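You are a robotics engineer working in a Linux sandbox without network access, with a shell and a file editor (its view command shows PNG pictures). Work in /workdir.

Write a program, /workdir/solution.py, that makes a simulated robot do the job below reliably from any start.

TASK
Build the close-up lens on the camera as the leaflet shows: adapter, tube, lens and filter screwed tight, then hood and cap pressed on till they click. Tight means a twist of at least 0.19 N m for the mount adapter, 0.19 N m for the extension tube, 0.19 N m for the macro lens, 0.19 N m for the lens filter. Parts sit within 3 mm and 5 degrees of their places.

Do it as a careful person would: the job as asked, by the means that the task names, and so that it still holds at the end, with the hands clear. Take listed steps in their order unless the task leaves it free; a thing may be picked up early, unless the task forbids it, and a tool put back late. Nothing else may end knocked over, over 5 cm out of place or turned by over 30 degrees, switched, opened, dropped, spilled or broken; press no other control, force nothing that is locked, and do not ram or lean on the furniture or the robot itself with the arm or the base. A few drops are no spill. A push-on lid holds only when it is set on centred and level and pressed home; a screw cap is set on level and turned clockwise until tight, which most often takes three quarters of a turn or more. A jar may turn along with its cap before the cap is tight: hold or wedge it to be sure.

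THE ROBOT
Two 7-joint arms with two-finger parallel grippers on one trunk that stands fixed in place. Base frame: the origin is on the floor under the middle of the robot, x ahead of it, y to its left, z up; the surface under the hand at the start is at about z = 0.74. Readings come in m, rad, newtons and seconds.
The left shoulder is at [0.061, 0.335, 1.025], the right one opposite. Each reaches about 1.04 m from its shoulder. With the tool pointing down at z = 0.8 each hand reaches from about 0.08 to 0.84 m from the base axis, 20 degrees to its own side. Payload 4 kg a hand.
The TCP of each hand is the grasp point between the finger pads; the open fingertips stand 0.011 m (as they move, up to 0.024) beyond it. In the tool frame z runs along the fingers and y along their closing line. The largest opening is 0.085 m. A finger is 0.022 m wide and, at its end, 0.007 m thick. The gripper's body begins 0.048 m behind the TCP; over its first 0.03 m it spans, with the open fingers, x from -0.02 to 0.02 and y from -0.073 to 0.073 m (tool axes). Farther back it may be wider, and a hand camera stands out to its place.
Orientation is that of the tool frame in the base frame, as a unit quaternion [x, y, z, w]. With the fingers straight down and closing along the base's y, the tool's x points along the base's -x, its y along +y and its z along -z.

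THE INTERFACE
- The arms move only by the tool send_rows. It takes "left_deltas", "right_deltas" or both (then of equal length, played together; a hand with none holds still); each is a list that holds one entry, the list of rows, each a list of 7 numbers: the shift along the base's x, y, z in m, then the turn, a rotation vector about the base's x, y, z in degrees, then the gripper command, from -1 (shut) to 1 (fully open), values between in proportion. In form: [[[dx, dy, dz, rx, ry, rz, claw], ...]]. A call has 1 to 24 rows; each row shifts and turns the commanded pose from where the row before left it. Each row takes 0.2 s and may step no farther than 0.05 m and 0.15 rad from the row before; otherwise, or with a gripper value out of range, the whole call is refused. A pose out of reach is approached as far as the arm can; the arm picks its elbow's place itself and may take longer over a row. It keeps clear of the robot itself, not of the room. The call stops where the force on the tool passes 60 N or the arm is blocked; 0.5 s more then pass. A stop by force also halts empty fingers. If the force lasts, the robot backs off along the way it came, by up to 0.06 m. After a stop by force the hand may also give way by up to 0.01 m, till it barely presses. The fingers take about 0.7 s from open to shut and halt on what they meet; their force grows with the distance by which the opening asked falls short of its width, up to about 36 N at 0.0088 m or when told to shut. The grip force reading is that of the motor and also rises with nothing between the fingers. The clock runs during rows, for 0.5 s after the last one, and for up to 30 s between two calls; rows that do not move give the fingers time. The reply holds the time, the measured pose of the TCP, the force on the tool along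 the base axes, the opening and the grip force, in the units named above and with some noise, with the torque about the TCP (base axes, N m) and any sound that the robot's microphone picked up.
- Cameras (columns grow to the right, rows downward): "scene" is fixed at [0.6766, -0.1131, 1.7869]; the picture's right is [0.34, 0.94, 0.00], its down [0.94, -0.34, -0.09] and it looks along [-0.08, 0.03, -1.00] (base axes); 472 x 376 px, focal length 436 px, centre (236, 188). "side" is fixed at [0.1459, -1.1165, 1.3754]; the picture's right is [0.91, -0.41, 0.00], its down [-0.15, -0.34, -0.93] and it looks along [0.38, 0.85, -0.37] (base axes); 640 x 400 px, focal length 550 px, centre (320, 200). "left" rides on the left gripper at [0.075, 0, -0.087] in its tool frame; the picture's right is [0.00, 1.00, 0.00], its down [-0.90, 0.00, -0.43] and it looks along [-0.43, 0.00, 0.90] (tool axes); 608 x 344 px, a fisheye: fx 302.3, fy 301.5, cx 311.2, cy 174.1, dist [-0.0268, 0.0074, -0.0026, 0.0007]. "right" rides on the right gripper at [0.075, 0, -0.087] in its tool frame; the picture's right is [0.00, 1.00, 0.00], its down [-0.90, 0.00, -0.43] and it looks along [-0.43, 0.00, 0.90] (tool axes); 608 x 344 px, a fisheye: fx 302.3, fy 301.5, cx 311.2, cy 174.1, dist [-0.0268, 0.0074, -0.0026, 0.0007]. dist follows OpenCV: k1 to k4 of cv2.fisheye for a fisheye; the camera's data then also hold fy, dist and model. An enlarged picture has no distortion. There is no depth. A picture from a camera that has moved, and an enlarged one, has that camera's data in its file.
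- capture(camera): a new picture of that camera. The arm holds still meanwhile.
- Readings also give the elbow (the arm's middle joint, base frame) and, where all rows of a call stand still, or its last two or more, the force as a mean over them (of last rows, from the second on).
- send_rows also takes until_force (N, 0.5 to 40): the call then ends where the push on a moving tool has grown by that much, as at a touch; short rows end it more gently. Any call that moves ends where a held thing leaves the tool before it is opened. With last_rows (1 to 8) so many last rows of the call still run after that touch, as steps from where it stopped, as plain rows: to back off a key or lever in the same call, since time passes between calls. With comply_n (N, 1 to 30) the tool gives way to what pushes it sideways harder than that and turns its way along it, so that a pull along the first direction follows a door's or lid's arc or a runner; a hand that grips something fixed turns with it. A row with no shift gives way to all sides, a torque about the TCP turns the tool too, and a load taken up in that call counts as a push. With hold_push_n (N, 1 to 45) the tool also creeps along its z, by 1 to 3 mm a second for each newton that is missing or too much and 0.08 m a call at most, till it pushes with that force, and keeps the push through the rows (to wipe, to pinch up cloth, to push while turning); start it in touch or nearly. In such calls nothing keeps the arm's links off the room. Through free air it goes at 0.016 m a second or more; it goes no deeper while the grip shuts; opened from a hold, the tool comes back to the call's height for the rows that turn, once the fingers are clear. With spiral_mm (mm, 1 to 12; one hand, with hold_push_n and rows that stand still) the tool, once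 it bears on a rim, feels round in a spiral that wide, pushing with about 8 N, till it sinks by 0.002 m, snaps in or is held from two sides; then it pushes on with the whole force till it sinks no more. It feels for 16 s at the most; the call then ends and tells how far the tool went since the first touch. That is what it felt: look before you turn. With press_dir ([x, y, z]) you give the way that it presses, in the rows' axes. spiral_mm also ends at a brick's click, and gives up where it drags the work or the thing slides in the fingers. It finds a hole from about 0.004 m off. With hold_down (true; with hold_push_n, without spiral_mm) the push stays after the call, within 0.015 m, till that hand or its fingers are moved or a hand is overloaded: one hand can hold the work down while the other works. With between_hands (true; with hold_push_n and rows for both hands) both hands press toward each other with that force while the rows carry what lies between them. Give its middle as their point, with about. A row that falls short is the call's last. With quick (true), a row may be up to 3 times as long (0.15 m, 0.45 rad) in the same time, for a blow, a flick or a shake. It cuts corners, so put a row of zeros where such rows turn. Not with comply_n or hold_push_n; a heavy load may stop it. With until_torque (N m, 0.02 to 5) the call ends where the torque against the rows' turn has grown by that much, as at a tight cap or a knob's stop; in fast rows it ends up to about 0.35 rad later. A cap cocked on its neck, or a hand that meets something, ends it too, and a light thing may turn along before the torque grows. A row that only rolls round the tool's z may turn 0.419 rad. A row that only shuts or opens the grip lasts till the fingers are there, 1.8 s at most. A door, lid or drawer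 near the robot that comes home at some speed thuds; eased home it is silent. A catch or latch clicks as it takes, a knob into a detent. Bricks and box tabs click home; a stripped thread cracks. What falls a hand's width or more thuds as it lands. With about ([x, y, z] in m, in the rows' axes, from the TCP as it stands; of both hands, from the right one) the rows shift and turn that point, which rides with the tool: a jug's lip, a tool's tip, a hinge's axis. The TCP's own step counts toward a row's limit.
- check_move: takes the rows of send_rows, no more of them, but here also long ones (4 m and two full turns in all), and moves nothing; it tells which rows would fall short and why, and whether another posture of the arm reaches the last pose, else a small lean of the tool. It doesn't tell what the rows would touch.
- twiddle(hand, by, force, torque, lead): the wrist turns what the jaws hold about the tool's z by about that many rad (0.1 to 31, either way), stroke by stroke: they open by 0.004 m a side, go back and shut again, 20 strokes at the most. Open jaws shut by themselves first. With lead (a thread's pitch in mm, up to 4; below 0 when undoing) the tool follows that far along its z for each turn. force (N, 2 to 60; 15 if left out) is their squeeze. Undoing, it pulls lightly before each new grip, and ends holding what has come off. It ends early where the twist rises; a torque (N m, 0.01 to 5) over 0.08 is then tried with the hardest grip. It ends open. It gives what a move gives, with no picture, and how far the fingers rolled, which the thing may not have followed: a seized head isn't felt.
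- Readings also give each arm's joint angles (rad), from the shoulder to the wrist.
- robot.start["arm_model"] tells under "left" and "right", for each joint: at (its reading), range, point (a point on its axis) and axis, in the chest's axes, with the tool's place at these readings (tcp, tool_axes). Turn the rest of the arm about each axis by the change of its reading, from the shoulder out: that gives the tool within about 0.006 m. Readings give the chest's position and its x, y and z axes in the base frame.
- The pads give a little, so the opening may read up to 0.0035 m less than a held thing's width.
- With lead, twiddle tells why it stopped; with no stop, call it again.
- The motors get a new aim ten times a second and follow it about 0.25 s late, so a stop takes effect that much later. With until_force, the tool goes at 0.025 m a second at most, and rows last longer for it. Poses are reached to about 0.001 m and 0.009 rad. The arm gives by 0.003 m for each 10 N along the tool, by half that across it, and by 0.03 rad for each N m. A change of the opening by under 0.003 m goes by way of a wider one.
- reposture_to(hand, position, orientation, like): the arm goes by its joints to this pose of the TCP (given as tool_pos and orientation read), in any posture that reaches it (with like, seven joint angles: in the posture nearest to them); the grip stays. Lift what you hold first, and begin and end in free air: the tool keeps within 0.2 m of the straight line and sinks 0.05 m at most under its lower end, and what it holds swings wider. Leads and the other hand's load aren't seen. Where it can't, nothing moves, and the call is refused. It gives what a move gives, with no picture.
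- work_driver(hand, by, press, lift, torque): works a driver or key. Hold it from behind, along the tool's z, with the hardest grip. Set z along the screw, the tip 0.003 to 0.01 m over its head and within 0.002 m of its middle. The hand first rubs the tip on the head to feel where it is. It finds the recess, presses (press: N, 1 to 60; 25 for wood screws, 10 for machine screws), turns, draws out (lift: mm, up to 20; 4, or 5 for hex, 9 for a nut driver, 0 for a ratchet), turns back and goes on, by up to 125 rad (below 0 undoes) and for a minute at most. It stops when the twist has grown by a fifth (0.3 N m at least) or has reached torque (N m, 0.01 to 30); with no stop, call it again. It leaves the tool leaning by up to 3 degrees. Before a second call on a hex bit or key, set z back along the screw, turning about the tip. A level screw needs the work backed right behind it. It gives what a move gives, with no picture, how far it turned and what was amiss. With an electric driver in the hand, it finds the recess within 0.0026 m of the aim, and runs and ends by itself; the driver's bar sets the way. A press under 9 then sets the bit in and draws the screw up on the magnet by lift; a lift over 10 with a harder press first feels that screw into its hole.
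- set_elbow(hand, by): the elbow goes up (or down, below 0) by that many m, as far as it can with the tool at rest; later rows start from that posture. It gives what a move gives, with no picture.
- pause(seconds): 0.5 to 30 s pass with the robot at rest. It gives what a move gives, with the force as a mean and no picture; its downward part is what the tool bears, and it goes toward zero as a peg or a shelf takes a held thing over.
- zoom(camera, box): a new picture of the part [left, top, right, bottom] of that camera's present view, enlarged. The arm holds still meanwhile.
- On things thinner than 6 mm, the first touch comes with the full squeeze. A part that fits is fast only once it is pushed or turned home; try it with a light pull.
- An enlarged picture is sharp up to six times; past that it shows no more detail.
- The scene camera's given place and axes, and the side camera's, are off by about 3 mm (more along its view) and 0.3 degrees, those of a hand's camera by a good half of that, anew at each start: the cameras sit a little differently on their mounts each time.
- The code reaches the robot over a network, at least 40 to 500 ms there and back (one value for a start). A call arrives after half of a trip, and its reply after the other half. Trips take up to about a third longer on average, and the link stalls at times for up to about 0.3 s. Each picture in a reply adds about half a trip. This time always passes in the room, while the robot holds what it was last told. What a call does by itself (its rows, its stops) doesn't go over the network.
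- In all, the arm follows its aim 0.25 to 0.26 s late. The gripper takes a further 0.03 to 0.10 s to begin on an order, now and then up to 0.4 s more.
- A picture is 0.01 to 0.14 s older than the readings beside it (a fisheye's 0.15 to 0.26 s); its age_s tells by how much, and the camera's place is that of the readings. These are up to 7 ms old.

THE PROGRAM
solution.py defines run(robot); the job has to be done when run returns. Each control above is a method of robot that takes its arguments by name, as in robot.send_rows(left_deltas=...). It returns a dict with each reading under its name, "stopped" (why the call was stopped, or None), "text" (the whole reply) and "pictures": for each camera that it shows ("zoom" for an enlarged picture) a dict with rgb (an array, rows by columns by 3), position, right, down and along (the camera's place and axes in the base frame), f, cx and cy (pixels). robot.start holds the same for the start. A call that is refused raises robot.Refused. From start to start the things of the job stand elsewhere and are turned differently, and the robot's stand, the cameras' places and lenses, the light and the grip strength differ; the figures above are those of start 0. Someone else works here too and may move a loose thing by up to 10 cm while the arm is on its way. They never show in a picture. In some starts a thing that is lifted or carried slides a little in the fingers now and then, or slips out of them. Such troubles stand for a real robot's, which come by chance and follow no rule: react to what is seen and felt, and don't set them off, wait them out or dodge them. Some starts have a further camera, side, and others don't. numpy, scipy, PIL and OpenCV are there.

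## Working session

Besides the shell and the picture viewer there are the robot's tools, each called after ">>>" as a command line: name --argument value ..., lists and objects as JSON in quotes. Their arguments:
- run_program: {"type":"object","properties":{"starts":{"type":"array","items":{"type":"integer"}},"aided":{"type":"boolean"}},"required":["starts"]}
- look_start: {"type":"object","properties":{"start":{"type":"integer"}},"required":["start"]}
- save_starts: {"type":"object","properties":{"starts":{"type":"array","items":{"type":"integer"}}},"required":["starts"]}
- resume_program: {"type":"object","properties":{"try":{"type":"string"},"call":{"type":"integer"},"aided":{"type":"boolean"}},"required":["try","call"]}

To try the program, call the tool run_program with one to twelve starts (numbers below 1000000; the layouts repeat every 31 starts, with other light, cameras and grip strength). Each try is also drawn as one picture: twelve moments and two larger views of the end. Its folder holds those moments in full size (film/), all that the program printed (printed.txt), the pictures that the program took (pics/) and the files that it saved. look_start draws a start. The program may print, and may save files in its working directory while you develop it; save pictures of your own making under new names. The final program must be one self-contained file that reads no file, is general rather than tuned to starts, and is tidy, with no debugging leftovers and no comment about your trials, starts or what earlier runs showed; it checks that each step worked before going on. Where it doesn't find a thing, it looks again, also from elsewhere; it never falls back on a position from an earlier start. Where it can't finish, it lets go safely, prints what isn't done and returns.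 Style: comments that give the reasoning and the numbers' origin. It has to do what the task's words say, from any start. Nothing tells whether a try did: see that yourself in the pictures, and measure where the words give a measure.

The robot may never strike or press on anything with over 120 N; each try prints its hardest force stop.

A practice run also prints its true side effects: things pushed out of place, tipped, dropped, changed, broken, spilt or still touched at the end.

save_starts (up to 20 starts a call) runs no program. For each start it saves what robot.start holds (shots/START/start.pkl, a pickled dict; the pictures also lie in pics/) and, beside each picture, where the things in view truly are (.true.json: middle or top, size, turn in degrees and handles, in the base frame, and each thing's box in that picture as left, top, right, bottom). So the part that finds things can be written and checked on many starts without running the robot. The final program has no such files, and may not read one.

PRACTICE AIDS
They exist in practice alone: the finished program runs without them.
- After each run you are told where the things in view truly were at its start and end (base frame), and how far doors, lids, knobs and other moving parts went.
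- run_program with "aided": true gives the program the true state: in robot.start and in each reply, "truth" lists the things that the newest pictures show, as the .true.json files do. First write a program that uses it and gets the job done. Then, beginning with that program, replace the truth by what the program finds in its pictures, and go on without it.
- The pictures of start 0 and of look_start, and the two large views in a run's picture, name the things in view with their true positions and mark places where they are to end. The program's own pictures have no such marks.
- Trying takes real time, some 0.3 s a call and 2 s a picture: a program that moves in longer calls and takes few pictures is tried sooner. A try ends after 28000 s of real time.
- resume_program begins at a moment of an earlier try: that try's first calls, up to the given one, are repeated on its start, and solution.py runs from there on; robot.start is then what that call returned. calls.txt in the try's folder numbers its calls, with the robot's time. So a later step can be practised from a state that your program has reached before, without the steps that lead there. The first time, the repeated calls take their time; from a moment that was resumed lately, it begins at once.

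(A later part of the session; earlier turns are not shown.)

>>> run_program --starts '[4,8,31,29,14,16,24,25,15,6,21,11]' --aided true

```text
start 4: the program ran to its end; ended at 89 s after 51 calls; force stops 0; side effects: none; picture: runs/012_start4/film.png
truly, at the start (base frame, m): mount adapter middle [0.692, -0.163, 0.76], turned 43.0 degrees; extension tube middle [0.744, 0.302, 0.767], turned -116.0 degrees; macro lens middle [0.58, -0.159, 0.782], turned -103.0 degrees; lens filter middle [0.573, 0.01, 0.757], turned 32.0 degrees; lens hood middle [0.564, 0.129, 0.766], turned -63.0 degrees; hood cap middle [0.683, 0.02, 0.758], turned 132.0 degrees; studio camera middle [0.659, 0.142, 0.775], turned -90.0 degrees; lens parts board middle [0.65, 0.13, 0.761], turned -90.0 degrees; red t-shirt middle [0.644, -0.44, 0.774]
truly, at the end (base frame, m): mount adapter middle [0.692, -0.161, 0.76], turned 42.0 degrees; extension tube middle [0.744, 0.302, 0.767], turned -116.0 degrees; macro lens middle [0.58, -0.159, 0.782], turned -103.0 degrees; lens filter middle [0.573, 0.01, 0.757], turned 33.0 degrees; lens hood middle [0.564, 0.129, 0.766], turned -63.0 degrees; hood cap middle [0.683, 0.02, 0.758], turned 132.0 degrees; red t-shirt middle [0.644, -0.44, 0.774]

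start 8: the program ran to its end; ended at 75 s after 51 calls; force stops 0; side effects: none; picture: runs/012_start8/film.png
truly, at the start (base frame, m): mount adapter middle [0.646, -0.214, 0.76], turned 41.0 degrees; extension tube middle [0.45, 0.136, 0.756], turned -119.0 degrees; macro lens middle [0.444, 0.056, 0.771], turned 9.0 degrees; lens filter middle [0.525, 0.281, 0.757], turned -117.0 degrees; lens hood middle [0.731, 0.077, 0.763], turned -118.0 degrees; hood cap middle [0.685, -0.098, 0.758], turned -172.0 degrees; studio camera middle [0.609, 0.092, 0.775], turned -90.0 degrees; lens parts board middle [0.6, 0.08, 0.761], turned -90.0 degrees
truly, at the end (base frame, m): mount adapter middle [0.647, -0.213, 0.76], turned 34.0 degrees; extension tube middle [0.45, 0.136, 0.756], turned -119.0 degrees; macro lens middle [0.444, 0.056, 0.771], turned 9.0 degrees; lens filter middle [0.525, 0.281, 0.757], turned -117.0 degrees; lens hood middle [0.731, 0.077, 0.763], turned -118.0 degrees; hood cap middle [0.685, -0.098, 0.758], turned -172.0 degrees; red t-shirt middle [0.594, -0.489, 0.774]; yellow t-shirt middle [0.585, 0.659, 0.774]

start 31: the program ran to its end; ended at 98 s after 72 calls; force stops 0; side effects: none; picture: runs/012_start31/film.png
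truly, at the start (base frame, m): mount adapter middle [0.541, -0.14, 0.76], turned 50.0 degrees; extension tube middle [0.654, 0.175, 0.767], turned 81.0 degrees; macro lens middle [0.669, -0.253, 0.782], turned -80.0 degrees; lens filter middle [0.573, 0.04, 0.757], turned 89.0 degrees; lens hood middle [0.758, -0.077, 0.766], turned 85.0 degrees; hood cap middle [0.75, -0.16, 0.758], turned 86.0 degrees; studio camera middle [0.659, -0.058, 0.775], turned -90.0 degrees; lens parts board middle [0.65, -0.07, 0.761], turned -90.0 degrees
truly, at the end (base frame, m): mount adapter middle [0.541, -0.14, 0.76], turned 50.0 degrees; extension tube middle [0.654, 0.175, 0.767], turned 81.0 degrees; macro lens middle [0.669, -0.253, 0.782], turned -80.0 degrees; lens filter middle [0.575, 0.044, 0.757], turned 89.0 degrees; lens hood middle [0.575, 0.044, 0.774], turned 84.0 degrees; hood cap middle [0.575, 0.045, 0.793], turned 86.0 degrees; studio camera middle [0.659, -0.058, 0.775], turned -90.0 degrees; lens parts board middle [0.65, -0.07, 0.761], turned -90.0 degrees; yellow t-shirt middle [0.635, 0.51, 0.774]; close-up lens leaflet middle [0.914, -0.191, 0.873], turned -91.0 degrees

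start 29: the program ran to its end; ended at 119 s after 83 calls; force stops 0; side effects: none; picture: runs/012_start29/film.png
truly, at the start (base frame, m): mount adapter middle [0.57, 0.188, 0.76], turned -103.0 degrees; extension tube middle [0.769, 0.222, 0.767], turned -84.0 degrees; macro lens middle [0.7, -0.198, 0.782], turned 20.0 degrees; lens filter middle [0.759, 0.145, 0.757], turned -178.0 degrees; lens hood middle [0.762, 0.032, 0.766], turned 154.0 degrees; hood cap middle [0.549, 0.077, 0.758], turned -70.0 degrees; studio camera middle [0.659, 0.042, 0.775], turned -90.0 degrees; lens parts board middle [0.65, 0.03, 0.761], turned -90.0 degrees; yellow t-shirt middle [0.635, 0.61, 0.774]; close-up lens leaflet middle [0.927, -0.088, 0.873], turned -94.0 degrees
truly, at the end (base frame, m): mount adapter middle [0.505, -0.006, 0.768], turned 14.0 degrees; extension tube middle [0.769, 0.222, 0.767], turned -84.0 degrees; macro lens middle [0.7, -0.198, 0.782], turned 20.0 degrees; lens filter middle [0.759, 0.145, 0.757], turned -178.0 degrees; lens hood middle [0.762, 0.032, 0.766], turned 154.0 degrees; hood cap middle [0.443, 0.0, 0.747], turned -21.0 degrees; red t-shirt middle [0.644, -0.539, 0.774]; yellow t-shirt middle [0.635, 0.61, 0.774]

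start 14: the program ran to its end; ended at 64 s after 39 calls; force stops 0; side effects: none; picture: runs/012_start14/film.png
truly, at the start (base frame, m): mount adapter middle [0.649, -0.106, 0.76], turned 36.0 degrees; extension tube middle [0.677, 0.342, 0.767], turned 46.0 degrees; macro lens middle [0.485, -0.128, 0.782], turned -92.0 degrees; lens filter middle [0.546, 0.422, 0.746], turned 179.0 degrees; lens hood middle [0.492, 0.152, 0.766], turned 21.0 degrees; hood cap middle [0.498, -0.004, 0.758], turned 4.0 degrees; studio camera middle [0.609, 0.092, 0.775], turned -90.0 degrees; lens parts board middle [0.6, 0.08, 0.761], turned -90.0 degrees; close-up lens leaflet middle [0.868, -0.026, 0.873], turned -93.0 degrees; red t-shirt middle [0.594, -0.49, 0.774]
truly, at the end (base frame, m):

start 16: the program ran to its end; ended at 125 s after 90 calls; force stops 0; side effects: none; picture: runs/012_start16/film.png
truly, at the start (base frame, m): mount adapter middle [0.622, -0.26, 0.76], turned 158.0 degrees; extension tube middle [0.515, 0.166, 0.763], turned 9.0 degrees; macro lens middle [0.741, -0.117, 0.782], turned -3.0 degrees; lens filter middle [0.725, 0.103, 0.757], turned -166.0 degrees; lens hood middle [0.64, 0.108, 0.766], turned 90.0 degrees; hood cap middle [0.553, 0.033, 0.758], turned -80.0 degrees; studio camera middle [0.659, -0.008, 0.775], turned -90.0 degrees; lens parts board middle [0.65, -0.02, 0.761], turned -90.0 degrees
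truly, at the end (base frame, m): mount adapter middle [0.622, -0.26, 0.76], turned 158.0 degrees; extension tube middle [0.515, 0.166, 0.763], turned 9.0 degrees; macro lens middle [0.741, -0.117, 0.782], turned -3.0 degrees; lens filter middle [0.725, 0.103, 0.757], turned -166.0 degrees; lens hood middle [0.44, -0.119, 0.755], turned 172.0 degrees; hood cap middle [0.441, 0.0, 0.747], turned -10.0 degrees; yellow t-shirt middle [0.635, 0.56, 0.774]; red t-shirt middle [0.644, -0.589, 0.774]

start 24: the program ran to its end; ended at 141 s after 84 calls; force stops 0; side effects: none; picture: runs/012_start24/film.png
truly, at the start (base frame, m): mount adapter middle [0.495, -0.117, 0.749], turned -177.0 degrees; extension tube middle [0.79, -0.06, 0.762], turned -85.0 degrees; macro lens middle [0.539, -0.02, 0.782], turned 83.0 degrees; lens filter middle [0.76, 0.055, 0.757], turned 83.0 degrees; lens hood middle [0.553, 0.141, 0.766], turned -70.0 degrees; hood cap middle [0.646, -0.13, 0.758], turned 133.0 degrees; studio camera middle [0.659, -0.008, 0.775], turned -90.0 degrees; lens parts board middle [0.65, -0.02, 0.761], turned -90.0 degrees
truly, at the end (base frame, m): mount adapter middle [0.496, -0.117, 0.749], turned -177.0 degrees; extension tube middle [0.79, -0.06, 0.762], turned -85.0 degrees; macro lens middle [0.441, -0.12, 0.771], turned 11.0 degrees; lens filter middle [0.76, 0.055, 0.757], turned 83.0 degrees; lens hood middle [0.441, 0.002, 0.755], turned -20.0 degrees; hood cap middle [0.646, -0.13, 0.758], turned 133.0 degrees; yellow t-shirt middle [0.635, 0.56, 0.774]; red t-shirt middle [0.644, -0.589, 0.774]

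start 25: the program ran to its end; ended at 135 s after 84 calls; force stops 0; side effects: none; picture: runs/012_start25/film.png
truly, at the start (base frame, m): mount adapter middle [0.789, -0.146, 0.755], turned -174.0 degrees; extension tube middle [0.649, 0.196, 0.767], turned -35.0 degrees; macro lens middle [0.552, -0.078, 0.782], turned 0.0 degrees; lens filter middle [0.539, 0.066, 0.757], turned -134.0 degrees; lens hood middle [0.562, 0.221, 0.766], turned 10.0 degrees; hood cap middle [0.505, -0.184, 0.75], turned -100.0 degrees; studio camera middle [0.659, -0.008, 0.775], turned -90.0 degrees; lens parts board middle [0.65, -0.02, 0.761], turned -90.0 degrees
truly, at the end (base frame, m): mount adapter middle [0.789, -0.146, 0.755], turned -174.0 degrees; extension tube middle [0.439, -0.12, 0.756], turned -56.0 degrees; macro lens middle [0.44, -0.001, 0.771], turned 89.0 degrees; lens filter middle [0.539, 0.066, 0.757], turned -134.0 degrees; lens hood middle [0.562, 0.221, 0.766], turned 10.0 degrees; hood cap middle [0.505, -0.184, 0.75], turned -100.0 degrees; yellow t-shirt middle [0.635, 0.56, 0.774]; red t-shirt middle [0.644, -0.589, 0.774]

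start 15: the program ran to its end; ended at 53 s after 41 calls; force stops 0; side effects: none; picture: runs/012_start15/film.png
truly, at the start (base frame, m): mount adapter middle [0.671, 0.249, 0.76], turned -42.0 degrees; extension tube middle [0.761, -0.013, 0.767], turned -30.0 degrees; macro lens middle [0.625, -0.146, 0.782], turned -39.0 degrees; lens filter middle [0.678, 0.329, 0.757], turned -179.0 degrees; lens hood middle [0.787, 0.289, 0.762], turned -120.0 degrees; hood cap middle [0.505, 0.04, 0.75], turned 35.0 degrees; studio camera middle [0.659, 0.092, 0.775], turned -90.0 degrees; lens parts board middle [0.65, 0.08, 0.761], turned -90.0 degrees
truly, at the end (base frame, m): mount adapter middle [0.671, 0.249, 0.76], turned -42.0 degrees; extension tube middle [0.761, -0.013, 0.767], turned -30.0 degrees; macro lens middle [0.567, -0.17, 0.778], turned -63.0 degrees; lens filter middle [0.678, 0.329, 0.757], turned -179.0 degrees; lens hood middle [0.787, 0.289, 0.762], turned -120.0 degrees; hood cap middle [0.505, 0.04, 0.75], turned 35.0 degrees; red t-shirt middle [0.644, -0.49, 0.774]

start 6: the program ran to its end; ended at 55 s after 39 calls; force stops 0; side effects: none; picture: runs/012_start6/film.png
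truly, at the start (base frame, m): mount adapter middle [0.5, -0.171, 0.76], turned 16.0 degrees; extension tube middle [0.46, 0.114, 0.762], turned -9.0 degrees; macro lens middle [0.707, -0.22, 0.782], turned 33.0 degrees; lens filter middle [0.642, 0.133, 0.757], turned 74.0 degrees; lens hood middle [0.709, -0.081, 0.766], turned -62.0 degrees; hood cap middle [0.609, -0.256, 0.758], turned -144.0 degrees; studio camera middle [0.609, -0.058, 0.775], turned -90.0 degrees; lens parts board middle [0.6, -0.07, 0.761], turned -90.0 degrees
truly, at the end (base frame, m):

start 21: the program ran to its end; ended at 70 s after 41 calls; force stops 0; side effects: none; picture: runs/012_start21/film.png
truly, at the start (base frame, m): mount adapter middle [0.6, -0.159, 0.76], turned -65.0 degrees; extension tube middle [0.733, 0.193, 0.763], turned 18.0 degrees; macro lens middle [0.684, -0.05, 0.782], turned -124.0 degrees; lens filter middle [0.581, 0.267, 0.757], turned -16.0 degrees; lens hood middle [0.532, 0.396, 0.762], turned -124.0 degrees; hood cap middle [0.467, 0.078, 0.754], turned -164.0 degrees; studio camera middle [0.609, 0.092, 0.775], turned -90.0 degrees; lens parts board middle [0.6, 0.08, 0.761], turned -90.0 degrees; close-up lens leaflet middle [0.884, -0.044, 0.873], turned -89.0 degrees; red t-shirt middle [0.594, -0.489, 0.774]
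truly, at the end (base frame, m): mount adapter middle [0.6, -0.159, 0.76], turned -65.0 degrees; extension tube middle [0.733, 0.193, 0.763], turned 18.0 degrees; macro lens middle [0.684, -0.05, 0.782], turned -124.0 degrees; lens filter middle [0.581, 0.267, 0.757], turned -16.0 degrees; lens hood middle [0.532, 0.396, 0.762], turned -124.0 degrees; hood cap middle [0.467, 0.078, 0.754], turned -164.0 degrees; red t-shirt middle [0.594, -0.489, 0.774]; yellow t-shirt middle [0.585, 0.659, 0.774]

start 11: the program ran to its end; ended at 98 s after 68 calls; force stops 0; side effects: none; picture: runs/012_start11/film.png
truly, at the start (base frame, m): mount adapter middle [0.744, -0.102, 0.752], turned 154.0 degrees; extension tube middle [0.46, 0.043, 0.762], turned 15.0 degrees; macro lens middle [0.558, -0.272, 0.782], turned -13.0 degrees; lens filter middle [0.476, 0.156, 0.756], turned -138.0 degrees; lens hood middle [0.504, 0.271, 0.766], turned -152.0 degrees; hood cap middle [0.542, -0.143, 0.758], turned 170.0 degrees; studio camera middle [0.609, -0.008, 0.775], turned -90.0 degrees; lens parts board middle [0.6, -0.02, 0.761], turned -90.0 degrees; red t-shirt middle [0.594, -0.589, 0.774]
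truly, at the end (base frame, m): mount adapter middle [0.744, -0.102, 0.752], turned 154.0 degrees; extension tube middle [0.46, 0.043, 0.762], turned 15.0 degrees; macro lens middle [0.433, -0.245, 0.767], turned 126.0 degrees; lens filter middle [0.476, 0.156, 0.756], turned -138.0 degrees; lens hood middle [0.504, 0.271, 0.766], turned -152.0 degrees; hood cap middle [0.542, -0.143, 0.758], turned 170.0 degrees; yellow t-shirt middle [0.585, 0.559, 0.774]; red t-shirt middle [0.594, -0.589, 0.774]
```

```bash
cd /workdir && cp solution.py dev/exp_012.py; for s in 4 8 31; do echo "=== $s"; grep -v ^calib runs/012_start$s/log.txt | cut -c1-330; done
```

```text
=== 4
shut mount adapter t 14.0 p [ 0.6919 -0.1618  0.7798] tilt 0.0 yaw 0.0 F [ 0.  -0.1  0.2] M [0.01 0.   0.02] w 0.0561 gf 40.7 j7 2.578 stop None
pull [0, 0, 0.03] t 15.7 p [ 0.6927 -0.1617  0.7831] tilt 0.11 yaw 0.0 F [-0.1  0.7 -0.1] M [-0.02 -0.01 -0.03] w 0.0561 gf 40.6 j7 2.58 stop stopped in row 4 (right hand): the force on the tool changed by as much as was asked; the commanded pose now lies on the row's line, as far along as the tool got
    {'name': 'mount adapter', 'centre': [0.693, -0.162, 0.763], 'size': [0.056, 0.056, 0.019], 'yaw': 43.0, 'tilt': 3, 'foot_top_z': [0.752, 0.775]} {'name': 'lens parts board', 'centre': [0.65, 0.13, 0.761], 'size': [0.6, 0.24, 0.042], 'yaw': -90.0, 'tilt': 0, 'foot_top_z': [0.74, 0.782]}
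pull [0.04, 0, 0.002] t 20.1 p [ 0.7062 -0.1619  0.7798] tilt 0.26 yaw 0.1 F [ 0.5 -0.9  0.9] M [ 0.01 -0.02 -0.04] w 0.0561 gf 40.5 j7 2.616 stop stopped in row 10 (right hand): the force on the tool changed by as much as was asked; the commanded pose now lies on the row's line, as far along as the tool got
    {'name': 'mount adapter', 'centre': [0.706, -0.162, 0.761], 'size': [0.056, 0.056, 0.019], 'yaw': 43.0, 'tilt': 0, 'foot_top_z': [0.751, 0.77]} {'name': 'lens parts board', 'centre': [0.65, 0.13, 0.761], 'size': [0.6, 0.24, 0.042], 'yaw': -90.0, 'tilt': 0, 'foot_top_z': [0.74, 0.782]}
pull [0, -0.04, 0.002] t 24.9 p [ 0.6914 -0.1748  0.7808] tilt 0.16 yaw 0.2 F [-0.7  1.7 -0.3] M [ 0.02 -0.06  0.04] w 0.0561 gf 40.3 j7 2.592 stop stopped in row 10 (right hand): the force on the tool changed by as much as was asked; the commanded pose now lies on the row's line, as far along as the tool got
    {'name': 'mount adapter', 'centre': [0.692, -0.175, 0.762], 'size': [0.056, 0.056, 0.019], 'yaw': 43.0, 'tilt': 1, 'foot_top_z': [0.752, 0.771]} {'name': 'lens parts board', 'centre': [0.65, 0.13, 0.761], 'size': [0.6, 0.24, 0.042], 'yaw': -90.0, 'tilt': 0, 'foot_top_z': [0.74, 0.782]}
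pull [0, 0.04, 0.002] t 30.9 p [ 0.6925 -0.1412  0.7805] tilt 0.47 yaw -0.1 F [-0.1 -0.8 -0.3] M [-0.05  0.04 -0.03] w 0.0561 gf 40.7 j7 2.559 stop stopped in row 16 (right hand): the force on the tool changed by as much as was asked; the commanded pose now lies on the row's line, as far along as the tool got
    {'name': 'mount adapter', 'centre': [0.693, -0.141, 0.761], 'size': [0.056, 0.056, 0.019], 'yaw': 43.0, 'tilt': 0, 'foot_top_z': [0.752, 0.771]} {'name': 'lens parts board', 'centre': [0.65, 0.13, 0.761], 'size': [0.6, 0.24, 0.042], 'yaw': -90.0, 'tilt': 0, 'foot_top_z': [0.74, 0.782]}
=== 8
shut mount adapter t 11.9 p [ 0.6464 -0.2132  0.7777] tilt 0.0 yaw 0.0 F [-0.3  0.4 -0.2] M [ 0.01 -0.03  0.  ] w 0.0557 gf 25.3 j7 2.62 stop None
pull [0, 0, 0.03] t 14.6 p [ 0.6461 -0.2128  0.7946] tilt 0.0 yaw 0.1 F [-1.7  0.1 -1.2] M [-0.02  0.03  0.01] w 0.0557 gf 25.0 j7 2.625 stop stopped in row 11 (right hand): the force on the tool changed by as much as was asked; the commanded pose now lies on the row's line, as far along as the tool got
    {'name': 'mount adapter', 'centre': [0.647, -0.213, 0.777], 'size': [0.056, 0.056, 0.019], 'yaw': 42.0, 'tilt': 35, 'foot_top_z': [0.747, 0.808]} {'name': 'lens parts board', 'centre': [0.6, 0.08, 0.761], 'size': [0.6, 0.24, 0.042], 'yaw': -90.0, 'tilt': 0, 'foot_top_z': [0.74, 0.782]}
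pull [0.04, 0, 0.002] t 17.9 p [ 0.6557 -0.2142  0.7773] tilt 0.36 yaw 0.1 F [-1.8  1.1  0.6] M [-0.03  0.05  0.02] w 0.0548 gf 24.4 j7 2.637 stop stopped in row 6 (right hand): the force on the tool changed by as much as was asked; the commanded pose now lies on the row's line, as far along as the tool got
    {'name': 'mount adapter', 'centre': [0.656, -0.214, 0.761], 'size': [0.056, 0.056, 0.019], 'yaw': 34.0, 'tilt': 1, 'foot_top_z': [0.751, 0.77]} {'name': 'lens parts board', 'centre': [0.6, 0.08, 0.761], 'size': [0.6, 0.24, 0.042], 'yaw': -90.0, 'tilt': 0, 'foot_top_z': [0.74, 0.782]}
pull [0, -0.04, 0.002] t 21.4 p [ 0.6449 -0.2243  0.7775] tilt 0.34 yaw 0.1 F [-1.3  0.7  1.1] M [0.05 0.01 0.01] w 0.0548 gf 23.9 j7 2.634 stop stopped in row 9 (right hand): the force on the tool changed by as much as was asked; the commanded pose now lies on the row's line, as far along as the tool got
    {'name': 'mount adapter', 'centre': [0.645, -0.224, 0.761], 'size': [0.056, 0.056, 0.019], 'yaw': 34.0, 'tilt': 1, 'foot_top_z': [0.751, 0.771]} {'name': 'lens parts board', 'centre': [0.6, 0.08, 0.761], 'size': [0.6, 0.24, 0.042], 'yaw': -90.0, 'tilt': 0, 'foot_top_z': [0.74, 0.782]}
pull [0, 0.04, 0.002] t 26.2 p [ 0.6461 -0.1918  0.7782] tilt 0.62 yaw -0.0 F [-0.6 -2.2 -0.2] M [-0.05  0.04 -0.01] w 0.0548 gf 23.9 j7 2.578 stop stopped in row 14 (right hand): the force on the tool changed by as much as was asked; the commanded pose now lies on the row's line, as far along as the tool got
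    {'name': 'mount adapter', 'centre': [0.646, -0.192, 0.762], 'size': [0.056, 0.056, 0.019], 'yaw': 34.0, 'tilt': 1, 'foot_top_z': [0.751, 0.772]} {'name': 'lens parts board', 'centre': [0.6, 0.08, 0.761], 'size': [0.6, 0.24, 0.042], 'yaw': -90.0, 'tilt': 0, 'foot_top_z': [0.74, 0.782]}
=== 31
shut lens hood t 17.8 p [ 0.7541 -0.0781  0.7833] tilt 13.99 yaw 21.0 F [-0.3 -0.1  0.2] M [-0.03  0.01  0.  ] w 0.0539 gf 27.3 j7 2.688 stop None
lifted t 19.4 p [ 0.7537 -0.0775  0.87  ] tilt 13.99 yaw 21.0 F [-0.2 -0.6  0.1] M [ 0.01  0.05 -0.02] w 0.0539 gf 27.1 j7 2.751 stop None
over t 24.0 p [0.5699 0.0409 0.8   ] tilt 14.27 yaw 20.5 F [ 0.2  0.  -1. ] M [ 0.   -0.01 -0.01] w 0.0539 gf 27.9 j7 2.054 stop None
[0.5703 0.039  0.7956]
touch t 26.3 p [0.5698 0.0397 0.7916] tilt 14.27 yaw 20.5 F [0.1 0.2 0.1] M [-0.04 -0.02 -0.01] w 0.0539 gf 27.6 j7 2.044 stop stopped in row 7 (right hand): the force on the tool changed by as much as was asked; the commanded pose now lies on the row's line, as far along as the tool got
    ['heard: snap', "stopped in row 7 (right hand): the force on the tool changed by as much as was asked; the commanded pose now lies on the row's line, as far along as the tool got"] ([0.574, 0.041, 0.775], 85.0, 0, [0.759, 0.79]) ([0.574, 0.041, 0.758], 89.0, 0, [0.751, 0.764])
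released ([0.574, 0.041, 0.775], 85.0, 0, [0.759, 0.79]) ([0.574, 0.041, 0.757], 89.0, 0, [0.751, 0.764])
above t 31.3 p [0.5737 0.0411 0.8197] tilt 0.0 yaw 0.2 F [-0.5  0.4 -0.7] M [0.02 0.   0.01] w 0.046 gf 0.1 j7 2.046 stop None
touch t 33.8 p [0.5742 0.0413 0.8118] tilt 0.0 yaw 0.2 F [-0.5  0.3  1.2] M [-0.04  0.01 -0.01] w 0.046 gf 0.4 j7 2.044 stop stopped in row 7 (right hand): the force on the tool changed by as much as was asked; the commanded pose now lies on the row's line, as far along as the tool got
    ([0.574, 0.041, 0.775], 85.0, 0, [0.759, 0.79])
press5 t 35.2 p [0.5742 0.0415 0.8117] tilt 0.11 yaw 0.1 F [-0.3 -0.4  5.2] M [ 0.    0.02 -0.01] w 0.046 gf 0.4 j7 2.04 stop None
     [] ([0.574, 0.042, 0.775], 85.0, 0, [0.759, 0.79]) ([0.574, 0.042, 0.757], 89.0, 0, [0.751, 0.764])
press8 t 36.7 p [0.5743 0.0418 0.8115] tilt 0.23 yaw 0.1 F [-0.8 -1.2  8.1] M [-0.13  0.01 -0.03] w 0.0467 gf 1.7 j7 2.039 stop None
     [] ([0.574, 0.042, 0.774], 85.0, 0, [0.759, 0.79]) ([0.574, 0.042, 0.757], 89.0, 0, [0.751, 0.764])
press11 t 38.1 p [0.5743 0.0423 0.8111] tilt 0.34 yaw 0.1 F [-1.6 -1.  10.9] M [-0.12  0.01 -0.01] w 0.0469 gf 2.3 j7 2.04 stop None
     [] ([0.574, 0.042, 0.774], 85.0, 0, [0.759, 0.79]) ([0.574, 0.042, 0.757], 89.0, 0, [0.751, 0.764])
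press14 t 39.6 p [0.5746 0.0425 0.811 ] tilt 0.36 yaw 0.1 F [-1.  -1.  13.6] M [-0.17  0.05 -0.02] w 0.0469 gf 2.6 j7 2.04 stop None
     [] ([0.574, 0.042, 0.774], 85.0, 0, [0.759, 0.79]) ([0.574, 0.042, 0.757], 89.0, 0, [0.751, 0.764])
press17 t 41.0 p [0.575  0.0428 0.8108] tilt 0.34 yaw 0.1 F [-3.3 -2.  16.7] M [-0.13  0.09 -0.01] w 0.0477 gf 3.7 j7 2.04 stop None
     [] ([0.575, 0.043, 0.774], 85.0, 0, [0.759, 0.79]) ([0.575, 0.043, 0.757], 89.0, 0, [0.751, 0.764])
press20 t 42.5 p [0.5753 0.0432 0.8107] tilt 0.46 yaw 0.1 F [-1.9 -2.  19.7] M [-0.22  0.06 -0.02] w 0.0479 gf 4.8 j7 2.039 stop None
     [] ([0.575, 0.043, 0.774], 85.0, 0, [0.759, 0.79]) ([0.575, 0.043, 0.757], 89.0, 0, [0.751, 0.764])
press24 t 44.0 p [0.5757 0.0432 0.8107] tilt 0.58 yaw 0.1 F [-2.5 -2.4 23.5] M [-0.21  0.08 -0.03] w 0.0485 gf 6.1 j7 2.039 stop None
     [] ([0.576, 0.043, 0.774], 85.0, 0, [0.759, 0.79]) ([0.575, 0.043, 0.757], 89.0, 0, [0.751, 0.764])
press28 t 45.5 p [0.5762 0.0437 0.8105] tilt 0.7 yaw 0.1 F [-3.3 -2.4 27.9] M [-0.28  0.11  0.04] w 0.0491 gf 7.3 j7 2.039 stop None
     [] ([0.576, 0.044, 0.774], 85.0, 0, [0.759, 0.79]) ([0.576, 0.044, 0.757], 89.0, 0, [0.751, 0.764])
press33 t 46.9 p [0.5765 0.0438 0.8101] tilt 0.83 yaw 0.0 F [-3.5 -2.9 33. ] M [-0.34  0.11 -0.02] w 0.0499 gf 9.8 j7 2.037 stop None
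     [] ([0.576, 0.044, 0.774], 85.0, 0, [0.759, 0.79]) ([0.576, 0.044, 0.757], 89.0, 0, [0.751, 0.764])
press38 t 48.4 p [0.5769 0.0444 0.81  ] tilt 0.92 yaw 0.0 F [-5.1 -4.1 38. ] M [-0.36  0.18 -0.01] w 0.0512 gf 12.4 j7 2.037 stop None
     [] ([0.577, 0.044, 0.774], 85.0, 0, [0.758, 0.79]) ([0.577, 0.044, 0.757], 89.0, 0, [0.75, 0.764])
([0.574, 0.042, 0.775], 85.0, 0, [0.759, 0.79]) ([0.574, 0.042, 0.757], 89.0, 0, [0.751, 0.764])
shut hood cap t 64.6 p [ 0.7472 -0.1613  0.7757] tilt 13.87 yaw 13.9 F [ 0.9 -0.3 -1. ] M [-0.04 -0.01  0.03] w 0.0557 gf 27.4 j7 2.578 stop None
lifted t 66.2 p [ 0.7459 -0.1604  0.8699] tilt 14.11 yaw 13.9 F [-0.3  0.   0.2] M [-0.02  0.    0.  ] w 0.0557 gf 27.4 j7 2.642 stop None
over t 70.7 p [0.569  0.0417 0.8189] tilt 14.13 yaw 14.1 F [ 0.4 -0.5 -0.4] M [-0.02 -0.01 -0.02] w 0.0557 gf 27.9 j7 1.981 stop None
[0.57  0.041 0.816]
touch t 72.9 p [0.5683 0.0417 0.8109] tilt 14.11 yaw 13.9 F [1.  0.1 1. ] M [-0.01  0.    0.  ] w 0.0557 gf 27.9 j7 1.969 stop stopped in row 6 (right hand): the force on the tool changed by as much as was asked; the commanded pose now lies on the row's line, as far along as the tool got
    ["stopped in row 6 (right hand): the force on the tool changed by as much as was asked; the commanded pose now lies on the row's line, as far along as the tool got"] ([0.572, 0.042, 0.794], 86.0, 1, [0.786, 0.801]) ([0.572, 0.043, 0.775], 85.0, 0, [0.759, 0.79])
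released ([0.572, 0.043, 0.793], 86.0, 0, [0.786, 0.8]) ([0.572, 0.042, 0.775], 85.0, 0, [0.759, 0.79])
above t 77.6 p [0.5739 0.0425 0.8305] tilt 0.26 yaw 0.5 F [-0.5  0.4  0. ] M [-0.01  0.    0.  ] w 0.0301 gf 0.0 j7 2.073 stop None
touch t 79.7 p [0.5731 0.0417 0.8238] tilt 0.26 yaw 0.0 F [-0.4 -0.1  1.2] M [ 0.03 -0.01  0.05] w 0.0301 gf 0.2 j7 2.059 stop stopped in row 6 (right hand): the force on the tool changed by as much as was asked; the commanded pose now lies on the row's line, as far along as the tool got
    ([0.572, 0.043, 0.793], 86.0, 0, [0.786, 0.8])
press5 t 81.1 p [0.5737 0.0417 0.8237] tilt 0.16 yaw -0.0 F [-0.6 -0.6  6.5] M [0.   0.02 0.03] w 0.0301 gf 0.0 j7 2.061 stop None
     [] ([0.572, 0.043, 0.793], 86.0, 0, [0.786, 0.8]) ([0.573, 0.043, 0.775], 84.0, 0, [0.759, 0.79])
press8 t 82.6 p [0.5737 0.0419 0.8236] tilt 0.11 yaw -0.1 F [ 0.4 -0.3  8.4] M [-0.03 -0.01  0.01] w 0.0301 gf 0.3 j7 2.058 stop None
     [] ([0.572, 0.043, 0.793], 86.0, 0, [0.786, 0.8]) ([0.573, 0.043, 0.774], 84.0, 0, [0.759, 0.79])
press11 t 84.1 p [0.5739 0.042  0.8236] tilt 0.11 yaw -0.1 F [-0.8  0.1 10.3] M [-0.04  0.06  0.01] w 0.0301 gf 0.2 j7 2.058 stop None
     [] ([0.573, 0.043, 0.793], 86.0, 0, [0.786, 0.8]) ([0.573, 0.043, 0.774], 84.0, 0, [0.759, 0.79])
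press14 t 85.5 p [0.5741 0.0422 0.8235] tilt 0.11 yaw -0.1 F [-0.8 -2.1 13.7] M [-0.04  0.09  0.  ] w 0.0307 gf 0.6 j7 2.058 stop None
     [] ([0.573, 0.043, 0.793], 86.0, 0, [0.786, 0.8]) ([0.573, 0.043, 0.774], 84.0, 0, [0.759, 0.79])
press17 t 87.0 p [0.5745 0.0427 0.8235] tilt 0.16 yaw -0.1 F [-1.7 -2.  17.1] M [-0.12  0.11  0.  ] w 0.0307 gf 1.4 j7 2.059 stop None
     [] ([0.573, 0.043, 0.793], 86.0, 0, [0.786, 0.8]) ([0.573, 0.043, 0.774], 84.0, 0, [0.759, 0.79])
press20 t 88.5 p [0.5749 0.043  0.8234] tilt 0.16 yaw -0.1 F [-2.6 -2.3 20.9] M [-0.15  0.14  0.02] w 0.0309 gf 2.6 j7 2.059 stop None
     [] ([0.573, 0.043, 0.793], 86.0, 0, [0.786, 0.8]) ([0.574, 0.043, 0.774], 84.0, 0, [0.759, 0.79])
press24 t 90.0 p [0.5749 0.0432 0.8233] tilt 0.32 yaw -0.1 F [-1.5 -1.  22. ] M [-0.15  0.18  0.01] w 0.0309 gf 2.9 j7 2.058 stop None
     [] ([0.574, 0.044, 0.793], 86.0, 0, [0.786, 0.8]) ([0.574, 0.044, 0.774], 84.0, 0, [0.759, 0.79])
press28 t 91.4 p [0.5755 0.0437 0.8232] tilt 0.26 yaw -0.1 F [-3.2 -2.8 28.6] M [-0.29  0.2   0.  ] w 0.0314 gf 4.1 j7 2.059 stop None
     [] ([0.574, 0.044, 0.793], 86.0, 0, [0.786, 0.8]) ([0.575, 0.044, 0.774], 84.0, 0, [0.759, 0.79])
press33 t 92.9 p [0.576  0.0441 0.8231] tilt 0.36 yaw -0.1 F [-3.5 -1.7 32.9] M [-0.33  0.25 -0.01] w 0.0314 gf 4.1 j7 2.059 stop None
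     ['heard: pop'] ([0.575, 0.044, 0.793], 86.0, 0, [0.786, 0.8]) ([0.575, 0.044, 0.774], 84.0, 0, [0.758, 0.79])
([0.575, 0.045, 0.793], 86.0, 0, [0.786, 0.8]) ([0.575, 0.044, 0.774], 84.0, 0, [0.759, 0.79])
```

```bash
cd /workdir && for s in 29 14 6 15 11; do echo "=== $s"; cut -c1-250 runs/012_start$s/log.txt; done
```

```text
=== 29
shut mount adapter t 13.7 p [0.5715 0.1879 0.7787] tilt 0.41 yaw 0.1 F [-1.3  0.2  0. ] M [ 0.02 -0.01  0.  ] w 0.0552 gf 34.3 j7 2.426 stop None
lifted t 15.3 p [0.5713 0.1872 0.8705] tilt 0.41 yaw 0.1 F [ 0.4  0.  -1.1] M [-0.01 -0.02  0.01] w 0.0552 gf 34.7 j7 2.489 stop None
offer t 21.8 p [0.4501 0.0164 0.9694] tilt 90.23 yaw 90.1 F [-0.1 -0.3 -0.3] M [-0.02 -0.01  0.03] w 0.0 gf 24.9 j7 2.592 stop stopped in row 14 (left hand): the held thing left the tool; the commanded pose is now the measured one
[-0.703  1.436 -1.182  2.021 -0.922  0.485  2.592]
ready t 26.2 p [ 0.4494 -0.0926  0.971 ] tilt 90.0 yaw 0.0 F [0.5 0.3 0.2] M [ 0.03  0.04 -0.01] w 0.0744 gf 0.0 j7 2.836 stop None
[-0.942  1.855 -1.625  1.995  0.497  0.571  2.836]
([0.458, -0.004, 0.768], 0.0, 90, [0.738, 0.798]) [0.45 0.   0.97]
around t 30.6 p [ 0.4514 -0.0133  0.9693] tilt 90.0 yaw 0.2 F [ 0.3 -0.6 -0.1] M [ 0.    0.03 -0.01] w 0.0744 gf 0.0 j7 2.735 stop None
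[ 0.45   -0.0125  0.97  ] ["right joints allow a turn about the tool's z of: [6.283, -0.873]"]
left it t 33.8 p [0.4499 0.1162 0.97  ] tilt 90.17 yaw 90.2 F [0.2 0.3 0.4] M [-0.02  0.03  0.03] w 0.075 gf 0.1 j7 2.447 stop None
([0.458, -0.004, 0.768], 0.0, 90, [0.738, 0.798])
put t 44.7 p [ 0.4389 -0.1196  0.7639] tilt 0.16 yaw 0.2 F [-0.5  0.8  1.6] M [ 0.   -0.01 -0.01] w 0.0 gf 28.5 j7 1.845 stop stopped in row 5 (right hand): the force on the tool changed by as much as was asked; the commanded pose now lies on the row
([0.458, -0.004, 0.768], 0.0, 90, [0.738, 0.798])
shut hood cap t 67.9 p [0.5492 0.0764 0.7769] tilt 0.23 yaw 0.0 F [-0.4  0.5 -0.5] M [ 0.   -0.02  0.01] w 0.0559 gf 34.2 j7 2.105 stop None
lifted t 69.5 p [0.5482 0.0755 0.8701] tilt 0.23 yaw 0.0 F [ 0.3 -0.5  0.7] M [-0.02 -0.01 -0.02] w 0.0559 gf 34.5 j7 2.162 stop None
offer t 75.2 p [0.4507 0.0206 0.9705] tilt 90.0 yaw 90.1 F [-0.5  1.1 -0.7] M [-0.02 -0.01 -0.02] w 0.0559 gf 34.4 j7 2.028 stop None
[-0.761  1.62  -1.384  2.014 -0.309  0.339  2.028]
ready t 78.5 p [ 0.4506 -0.0952  0.9695] tilt 90.16 yaw 0.1 F [0.1 0.2 0. ] M [-0.01 -0.03  0.  ] w 0.0747 gf 0.0 j7 2.801 stop None
[-0.946  1.88  -1.648  1.988  0.543  0.595  2.801]
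([0.451, 0.002, 0.971], 0.0, 90, [0.935, 1.006]) [0.45 0.   0.97]
around t 82.9 p [ 0.4484 -0.0154  0.9706] tilt 90.16 yaw 0.2 F [ 0.5 -0.8 -0.1] M [ 0.01  0.01 -0.01] w 0.0747 gf 0.1 j7 2.745 stop None
[ 0.45  -0.015  0.97 ] ["right joints allow a turn about the tool's z of: [6.283, -0.873]"]
took t 84.9 p [ 0.4482 -0.0156  0.9707] tilt 90.16 yaw 0.2 F [-0.1 -0.2  0.6] M [-0.03 -0.01  0.  ] w 0.0563 gf 35.0 j7 2.742 stop None
giver t 84.9 p [0.4507 0.0206 0.9705] tilt 90.0 yaw 90.1 F [-0.1  0.3 -0.1] M [-0.02 -0.01  0.02] w 0.0559 gf 34.6 j7 2.028 stop None
left it t 87.5 p [0.4498 0.1211 0.9695] tilt 89.89 yaw 90.0 F [0.5 0.4 0.1] M [-0.04  0.01  0.  ] w 0.0744 gf 0.1 j7 1.981 stop None
([0.451, 0.002, 0.971], 0.0, 90, [0.935, 1.007])
put t 98.9 p [ 0.4413 -0.0002  0.7639] tilt 0.26 yaw 0.2 F [ 1.1  0.7 -0.5] M [ 0.01 -0.02  0.  ] w 0.0558 gf 34.1 j7 1.824 stop stopped in row 5 (right hand): the force on the tool changed by as much as was asked; the commanded pose now lies on the 
([0.443, 0.0, 0.747], -21.0, 180, [0.74, 0.754])
=== 14
shut extension tube t 13.9 p [0.677  0.343  0.7845] tilt 0.23 yaw 0.0 F [-0.8 -0.2 -0.7] M [0.   0.01 0.  ] w 0.0498 gf 42.3 j7 2.897 stop None
lifted t 15.6 p [0.6779 0.3426 0.8697] tilt 0.23 yaw 0.0 F [-0.1  0.1 -0.1] M [ 0.04  0.01 -0.03] w 0.0498 gf 42.4 j7 2.929 stop None
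offer t 22.2 p [0.45   0.0159 0.9695] tilt 90.11 yaw 89.9 F [-0.4 -0.1 -0.3] M [ 0.05 -0.01 -0.02] w 0.0497 gf 41.8 j7 2.813 stop None
[-0.613  1.258 -0.965  2.023 -1.194  0.721  2.813]
ready t 26.6 p [ 0.4504 -0.0919  0.9712] tilt 89.84 yaw 0.0 F [ 0.7 -0.2  0.4] M [ 0.02 -0.02  0.  ] w 0.0745 gf 0.1 j7 2.829 stop None
[-0.939  1.854 -1.628  1.991  0.504  0.572  2.829]
([0.45, -0.001, 0.969], -180.0, 90, [0.934, 1.004]) [0.45 0.   0.97]
around t 31.5 p [ 0.4501 -0.0119  0.9699] tilt 90.08 yaw 0.0 F [-0.6 -0.2 -0.1] M [ 0.03  0.05 -0.01] w 0.0745 gf 0.0 j7 2.726 stop None
[ 0.45   -0.0115  0.97  ] ["right joints allow a turn about the tool's z of: [6.283, -0.873]"]
took t 34.4 p [ 0.4505 -0.012   0.9692] tilt 90.08 yaw 0.0 F [0.2 0.4 0.3] M [-0.01  0.    0.02] w 0.0494 gf 42.2 j7 2.726 stop None
giver t 34.4 p [0.45   0.0159 0.9695] tilt 90.11 yaw 89.9 F [-0.5  0.2  0.1] M [ 0.01  0.04 -0.02] w 0.0497 gf 41.3 j7 2.813 stop None
left it t 37.5 p [0.4493 0.1161 0.9697] tilt 90.06 yaw 89.7 F [ 0.2 -0.5  0.7] M [-0.01  0.01  0.  ] w 0.0748 gf 0.0 j7 2.646 stop None
([0.45, -0.001, 0.969], -180.0, 90, [0.934, 1.004])
put t 50.0 p [ 0.3902 -0.1194  0.7675] tilt 0.36 yaw 0.3 F [-0.3  0.6  0.5] M [-0.02 -0.02 -0.02] w 0.0494 gf 42.1 j7 1.731 stop stopped in row 5 (right hand): the force on the tool changed by as much as was asked; the commanded pose now lies on the 
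None
Traceback (most recent call last):
  File "solution.py", line 185, in run
    try: mode(robot,T,L,R)
         ~~~~^^^^^^^^^^^^^
  File "solution.py", line 153, in f
    if flip(robot,T,L,R,n,[b[0]-.21,(-.12,0.,.12)[k]]): k+=1
       ~~~~^^^^^^^^^^^^^^^^^^^^^^^^^^^^^^^^^^^^^^^^^^^
  File "solution.py", line 135, in flip
    s=max(.007,H[n]-.02); pick(robot,A,n,s,down(sg*90) if 0 else DOWN)
                          ~~~~^^^^^^^^^^^^^^^^^^^^^^^^^^^^^^^^^^^^^^^^
  File "solution.py", line 71, in pick
    t=see(robot,A,n); c=np.array(t['centre']); p=np.array([c[0],c[1],t['foot_top_z'][0]+s])+(d-0.020)*z
                                 ~^^^^^^^^^^
TypeError: 'NoneType' object is not subscriptable
=== 6
shut lens filter t 12.7 p [0.6418 0.1332 0.7775] tilt 0.41 yaw -0.1 F [ 0.7  1.2 -0.1] M [-0.03  0.    0.02] w 0.0515 gf 35.7 j7 2.566 stop None
lifted t 14.2 p [0.6422 0.1329 0.8709] tilt 0.41 yaw -0.1 F [-0.4  1.1 -0.8] M [0.   0.01 0.03] w 0.0515 gf 35.8 j7 2.609 stop None
offer t 19.9 p [0.45   0.0198 0.97  ] tilt 90.0 yaw 89.9 F [0.3 0.1 0.1] M [-0.01 -0.02  0.01] w 0.0515 gf 35.5 j7 2.875 stop None
[-0.548  1.157 -0.82   2.03  -1.292  0.871  2.875]
ready t 23.3 p [ 0.4499 -0.0941  0.9702] tilt 90.16 yaw -0.1 F [ 0.8 -0.2  0.1] M [ 0.01  0.02 -0.02] w 0.0743 gf 0.1 j7 2.805 stop None
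[-0.948  1.871 -1.637  1.998  0.532  0.574  2.805]
([0.45, 0.0, 0.97], 180.0, 90, [0.938, 1.002]) [0.45 0.   0.97]
around t 27.5 p [ 0.4496 -0.0179  0.9703] tilt 90.0 yaw 0.0 F [ 0.4 -0.9 -0.7] M [ 0.02 -0.02  0.01] w 0.0743 gf 0.1 j7 2.758 stop None
[ 0.45   -0.0155  0.97  ] ["right joints allow a turn about the tool's z of: [6.283, -0.873]"]
took t 29.5 p [ 0.4492 -0.0169  0.97  ] tilt 90.0 yaw -0.2 F [-0.5 -0.8  0.7] M [-0.01  0.03 -0.02] w 0.0517 gf 35.9 j7 2.756 stop None
giver t 29.5 p [0.45   0.0198 0.97  ] tilt 90.0 yaw 89.9 F [-0.2  0.1 -0.1] M [ 0.03 -0.02  0.  ] w 0.0515 gf 35.6 j7 2.875 stop None
left it t 32.2 p [0.4494 0.1196 0.9704] tilt 89.94 yaw 89.8 F [-0.1  1.   0.4] M [ 0.05  0.01 -0.01] w 0.0751 gf 0.0 j7 2.723 stop None
([0.45, 0.0, 0.97], 180.0, 90, [0.938, 1.002])
put t 43.1 p [ 0.3896 -0.1195  0.7635] tilt 0.16 yaw 0.2 F [-0.2 -0.3  0.3] M [ 0.01 -0.02 -0.02] w 0.0517 gf 35.4 j7 1.73 stop stopped in row 4 (right hand): the force on the tool changed by as much as was asked; the commanded pose now lies on the r
None
Traceback (most recent call last):
  File "solution.py", line 185, in run
    try: mode(robot,T,L,R)
         ~~~~^^^^^^^^^^^^^
  File "solution.py", line 153, in f
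    if flip(robot,T,L,R,n,[b[0]-.21,(-.12,0.,.12)[k]]): k+=1
       ~~~~^^^^^^^^^^^^^^^^^^^^^^^^^^^^^^^^^^^^^^^^^^^
  File "solution.py", line 135, in flip
    s=max(.007,H[n]-.02); pick(robot,A,n,s,down(sg*90) if 0 else DOWN)
                          ~~~~^^^^^^^^^^^^^^^^^^^^^^^^^^^^^^^^^^^^^^^^
  File "solution.py", line 71, in pick
    t=see(robot,A,n); c=np.array(t['centre']); p=np.array([c[0],c[1],t['foot_top_z'][0]+s])+(d-0.020)*z
                                 ~^^^^^^^^^^
TypeError: 'NoneType' object is not subscriptable
=== 15
shut macro lens t 16.3 p [ 0.6149 -0.1454  0.797 ] tilt 45.28 yaw 179.7 F [ 1.9 -1.1  2.7] M [-0.04 -0.03  0.01] w 0.0536 gf 44.1 j7 -0.606 stop None
lifted t 18.5 p [ 0.6149 -0.1447  0.8702] tilt 45.18 yaw 179.5 F [ 0.5 -0.2 -0.2] M [-0.04 -0.03  0.01] w 0.0 gf 36.7 j7 -0.541 stop stopped in row 4 (right hand): the held thing left the tool; the commanded pose is now the measured one
above t 23.6 p [ 0.4311 -0.0912  0.8575] tilt 44.9 yaw 90.1 F [ 0.1 -0.7 -0.2] M [-0.04  0.01  0.02] w 0.0 gf 36.3 j7 -0.494 stop None
[ 0.305  0.648  0.351  2.11  -1.319  1.044 -0.494]
laid t 26.9 p [ 0.429  -0.0898  0.7679] tilt 45.15 yaw 89.8 F [0.  0.8 0.2] M [ 0.04 -0.01  0.01] w 0.0 gf 35.8 j7 -0.202 stop None
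([0.567, -0.17, 0.778], -63.0, 90, [0.741, 0.815])
([0.567, -0.17, 0.778], -63.0, 90, [0.741, 0.815])
([0.567, -0.17, 0.778], -63.0, 90, [0.741, 0.815])
{'name': 'macro lens', 'centre': [0.567, -0.17, 0.778], 'size': [0.054, 0.054, 0.063], 'yaw': -63.0, 'tilt': 90, 'foot_top_z': [0.741, 0.815]}
=== 11
shut macro lens t 18.3 p [ 0.548  -0.2715  0.7975] tilt 45.03 yaw -179.9 F [-0.3  0.2  3. ] M [-0.05 -0.05 -0.02] w 0.053 gf 32.0 j7 -1.129 stop None
lifted t 19.8 p [ 0.5476 -0.2732  0.8703] tilt 44.92 yaw -179.9 F [ 0.3 -0.4 -2.8] M [-0.01  0.04 -0.01] w 0.053 gf 32.4 j7 -1.175 stop None
above t 25.3 p [ 0.4283 -0.1307  0.9205] tilt 15.52 yaw 138.1 F [ 0.3  0.4 -1.4] M [ 0.   -0.04 -0.01] w 0.053 gf 32.1 j7 -3.06 stop None
[-2.101 -1.241 -1.258  1.773  1.874 -2.051 -3.06 ]
laid t 28.4 p [ 0.4268 -0.1309  0.9004] tilt 16.18 yaw 137.1 F [ 0.3  1.1 -1.5] M [-0.04  0.   -0.01] w 0.053 gf 32.6 j7 -3.058 stop None
([0.422, -0.124, 0.884], -56.0, 60, [0.843, 0.925])
([0.433, -0.245, 0.767], 126.0, 90, [0.735, 0.799])
([0.433, -0.245, 0.767], 126.0, 90, [0.735, 0.799])
{'name': 'macro lens', 'centre': [0.433, -0.245, 0.767], 'size': [0.054, 0.054, 0.063], 'yaw': 126.0, 'tilt': 90, 'foot_top_z': [0.735, 0.799]}
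shut lens hood t 59.0 p [0.4194 0.2699 0.9686] tilt 42.44 yaw 176.3 F [-0.7 -0.7 -0.2] M [-0.03  0.   -0.01] w 0.0 gf 26.6 j7 -0.782 stop None
lifted t 60.5 p [0.4199 0.2691 0.9666] tilt 42.44 yaw 176.3 F [-0.7  0.3 -0.3] M [-0.02  0.    0.  ] w 0.0 gf 26.7 j7 -1.04 stop None
above t 65.9 p [ 0.3787 -0.0684  0.8572] tilt 44.97 yaw -89.9 F [-0.2  0.4 -0.6] M [ 0.    0.   -0.01] w 0.0 gf 26.0 j7 -2.096 stop None
[-0.124  0.892 -0.958  2.103  0.07   0.005 -2.096]
laid t 69.4 p [ 0.3809 -0.0693  0.7687] tilt 45.0 yaw -90.1 F [ 0.4  0.1 -0.2] M [0.   0.03 0.  ] w 0.0 gf 26.5 j7 -1.988 stop None
([0.504, 0.271, 0.766], -152.0, 0, [0.751, 0.782])
([0.504, 0.271, 0.766], -152.0, 0, [0.751, 0.782])
([0.504, 0.271, 0.766], -152.0, 0, [0.751, 0.782])
{'name': 'lens hood', 'centre': [0.504, 0.271, 0.766], 'size': [0.054, 0.054, 0.031], 'yaw': -152.0, 'tilt': 0, 'foot_top_z': [0.751, 0.782]}
```

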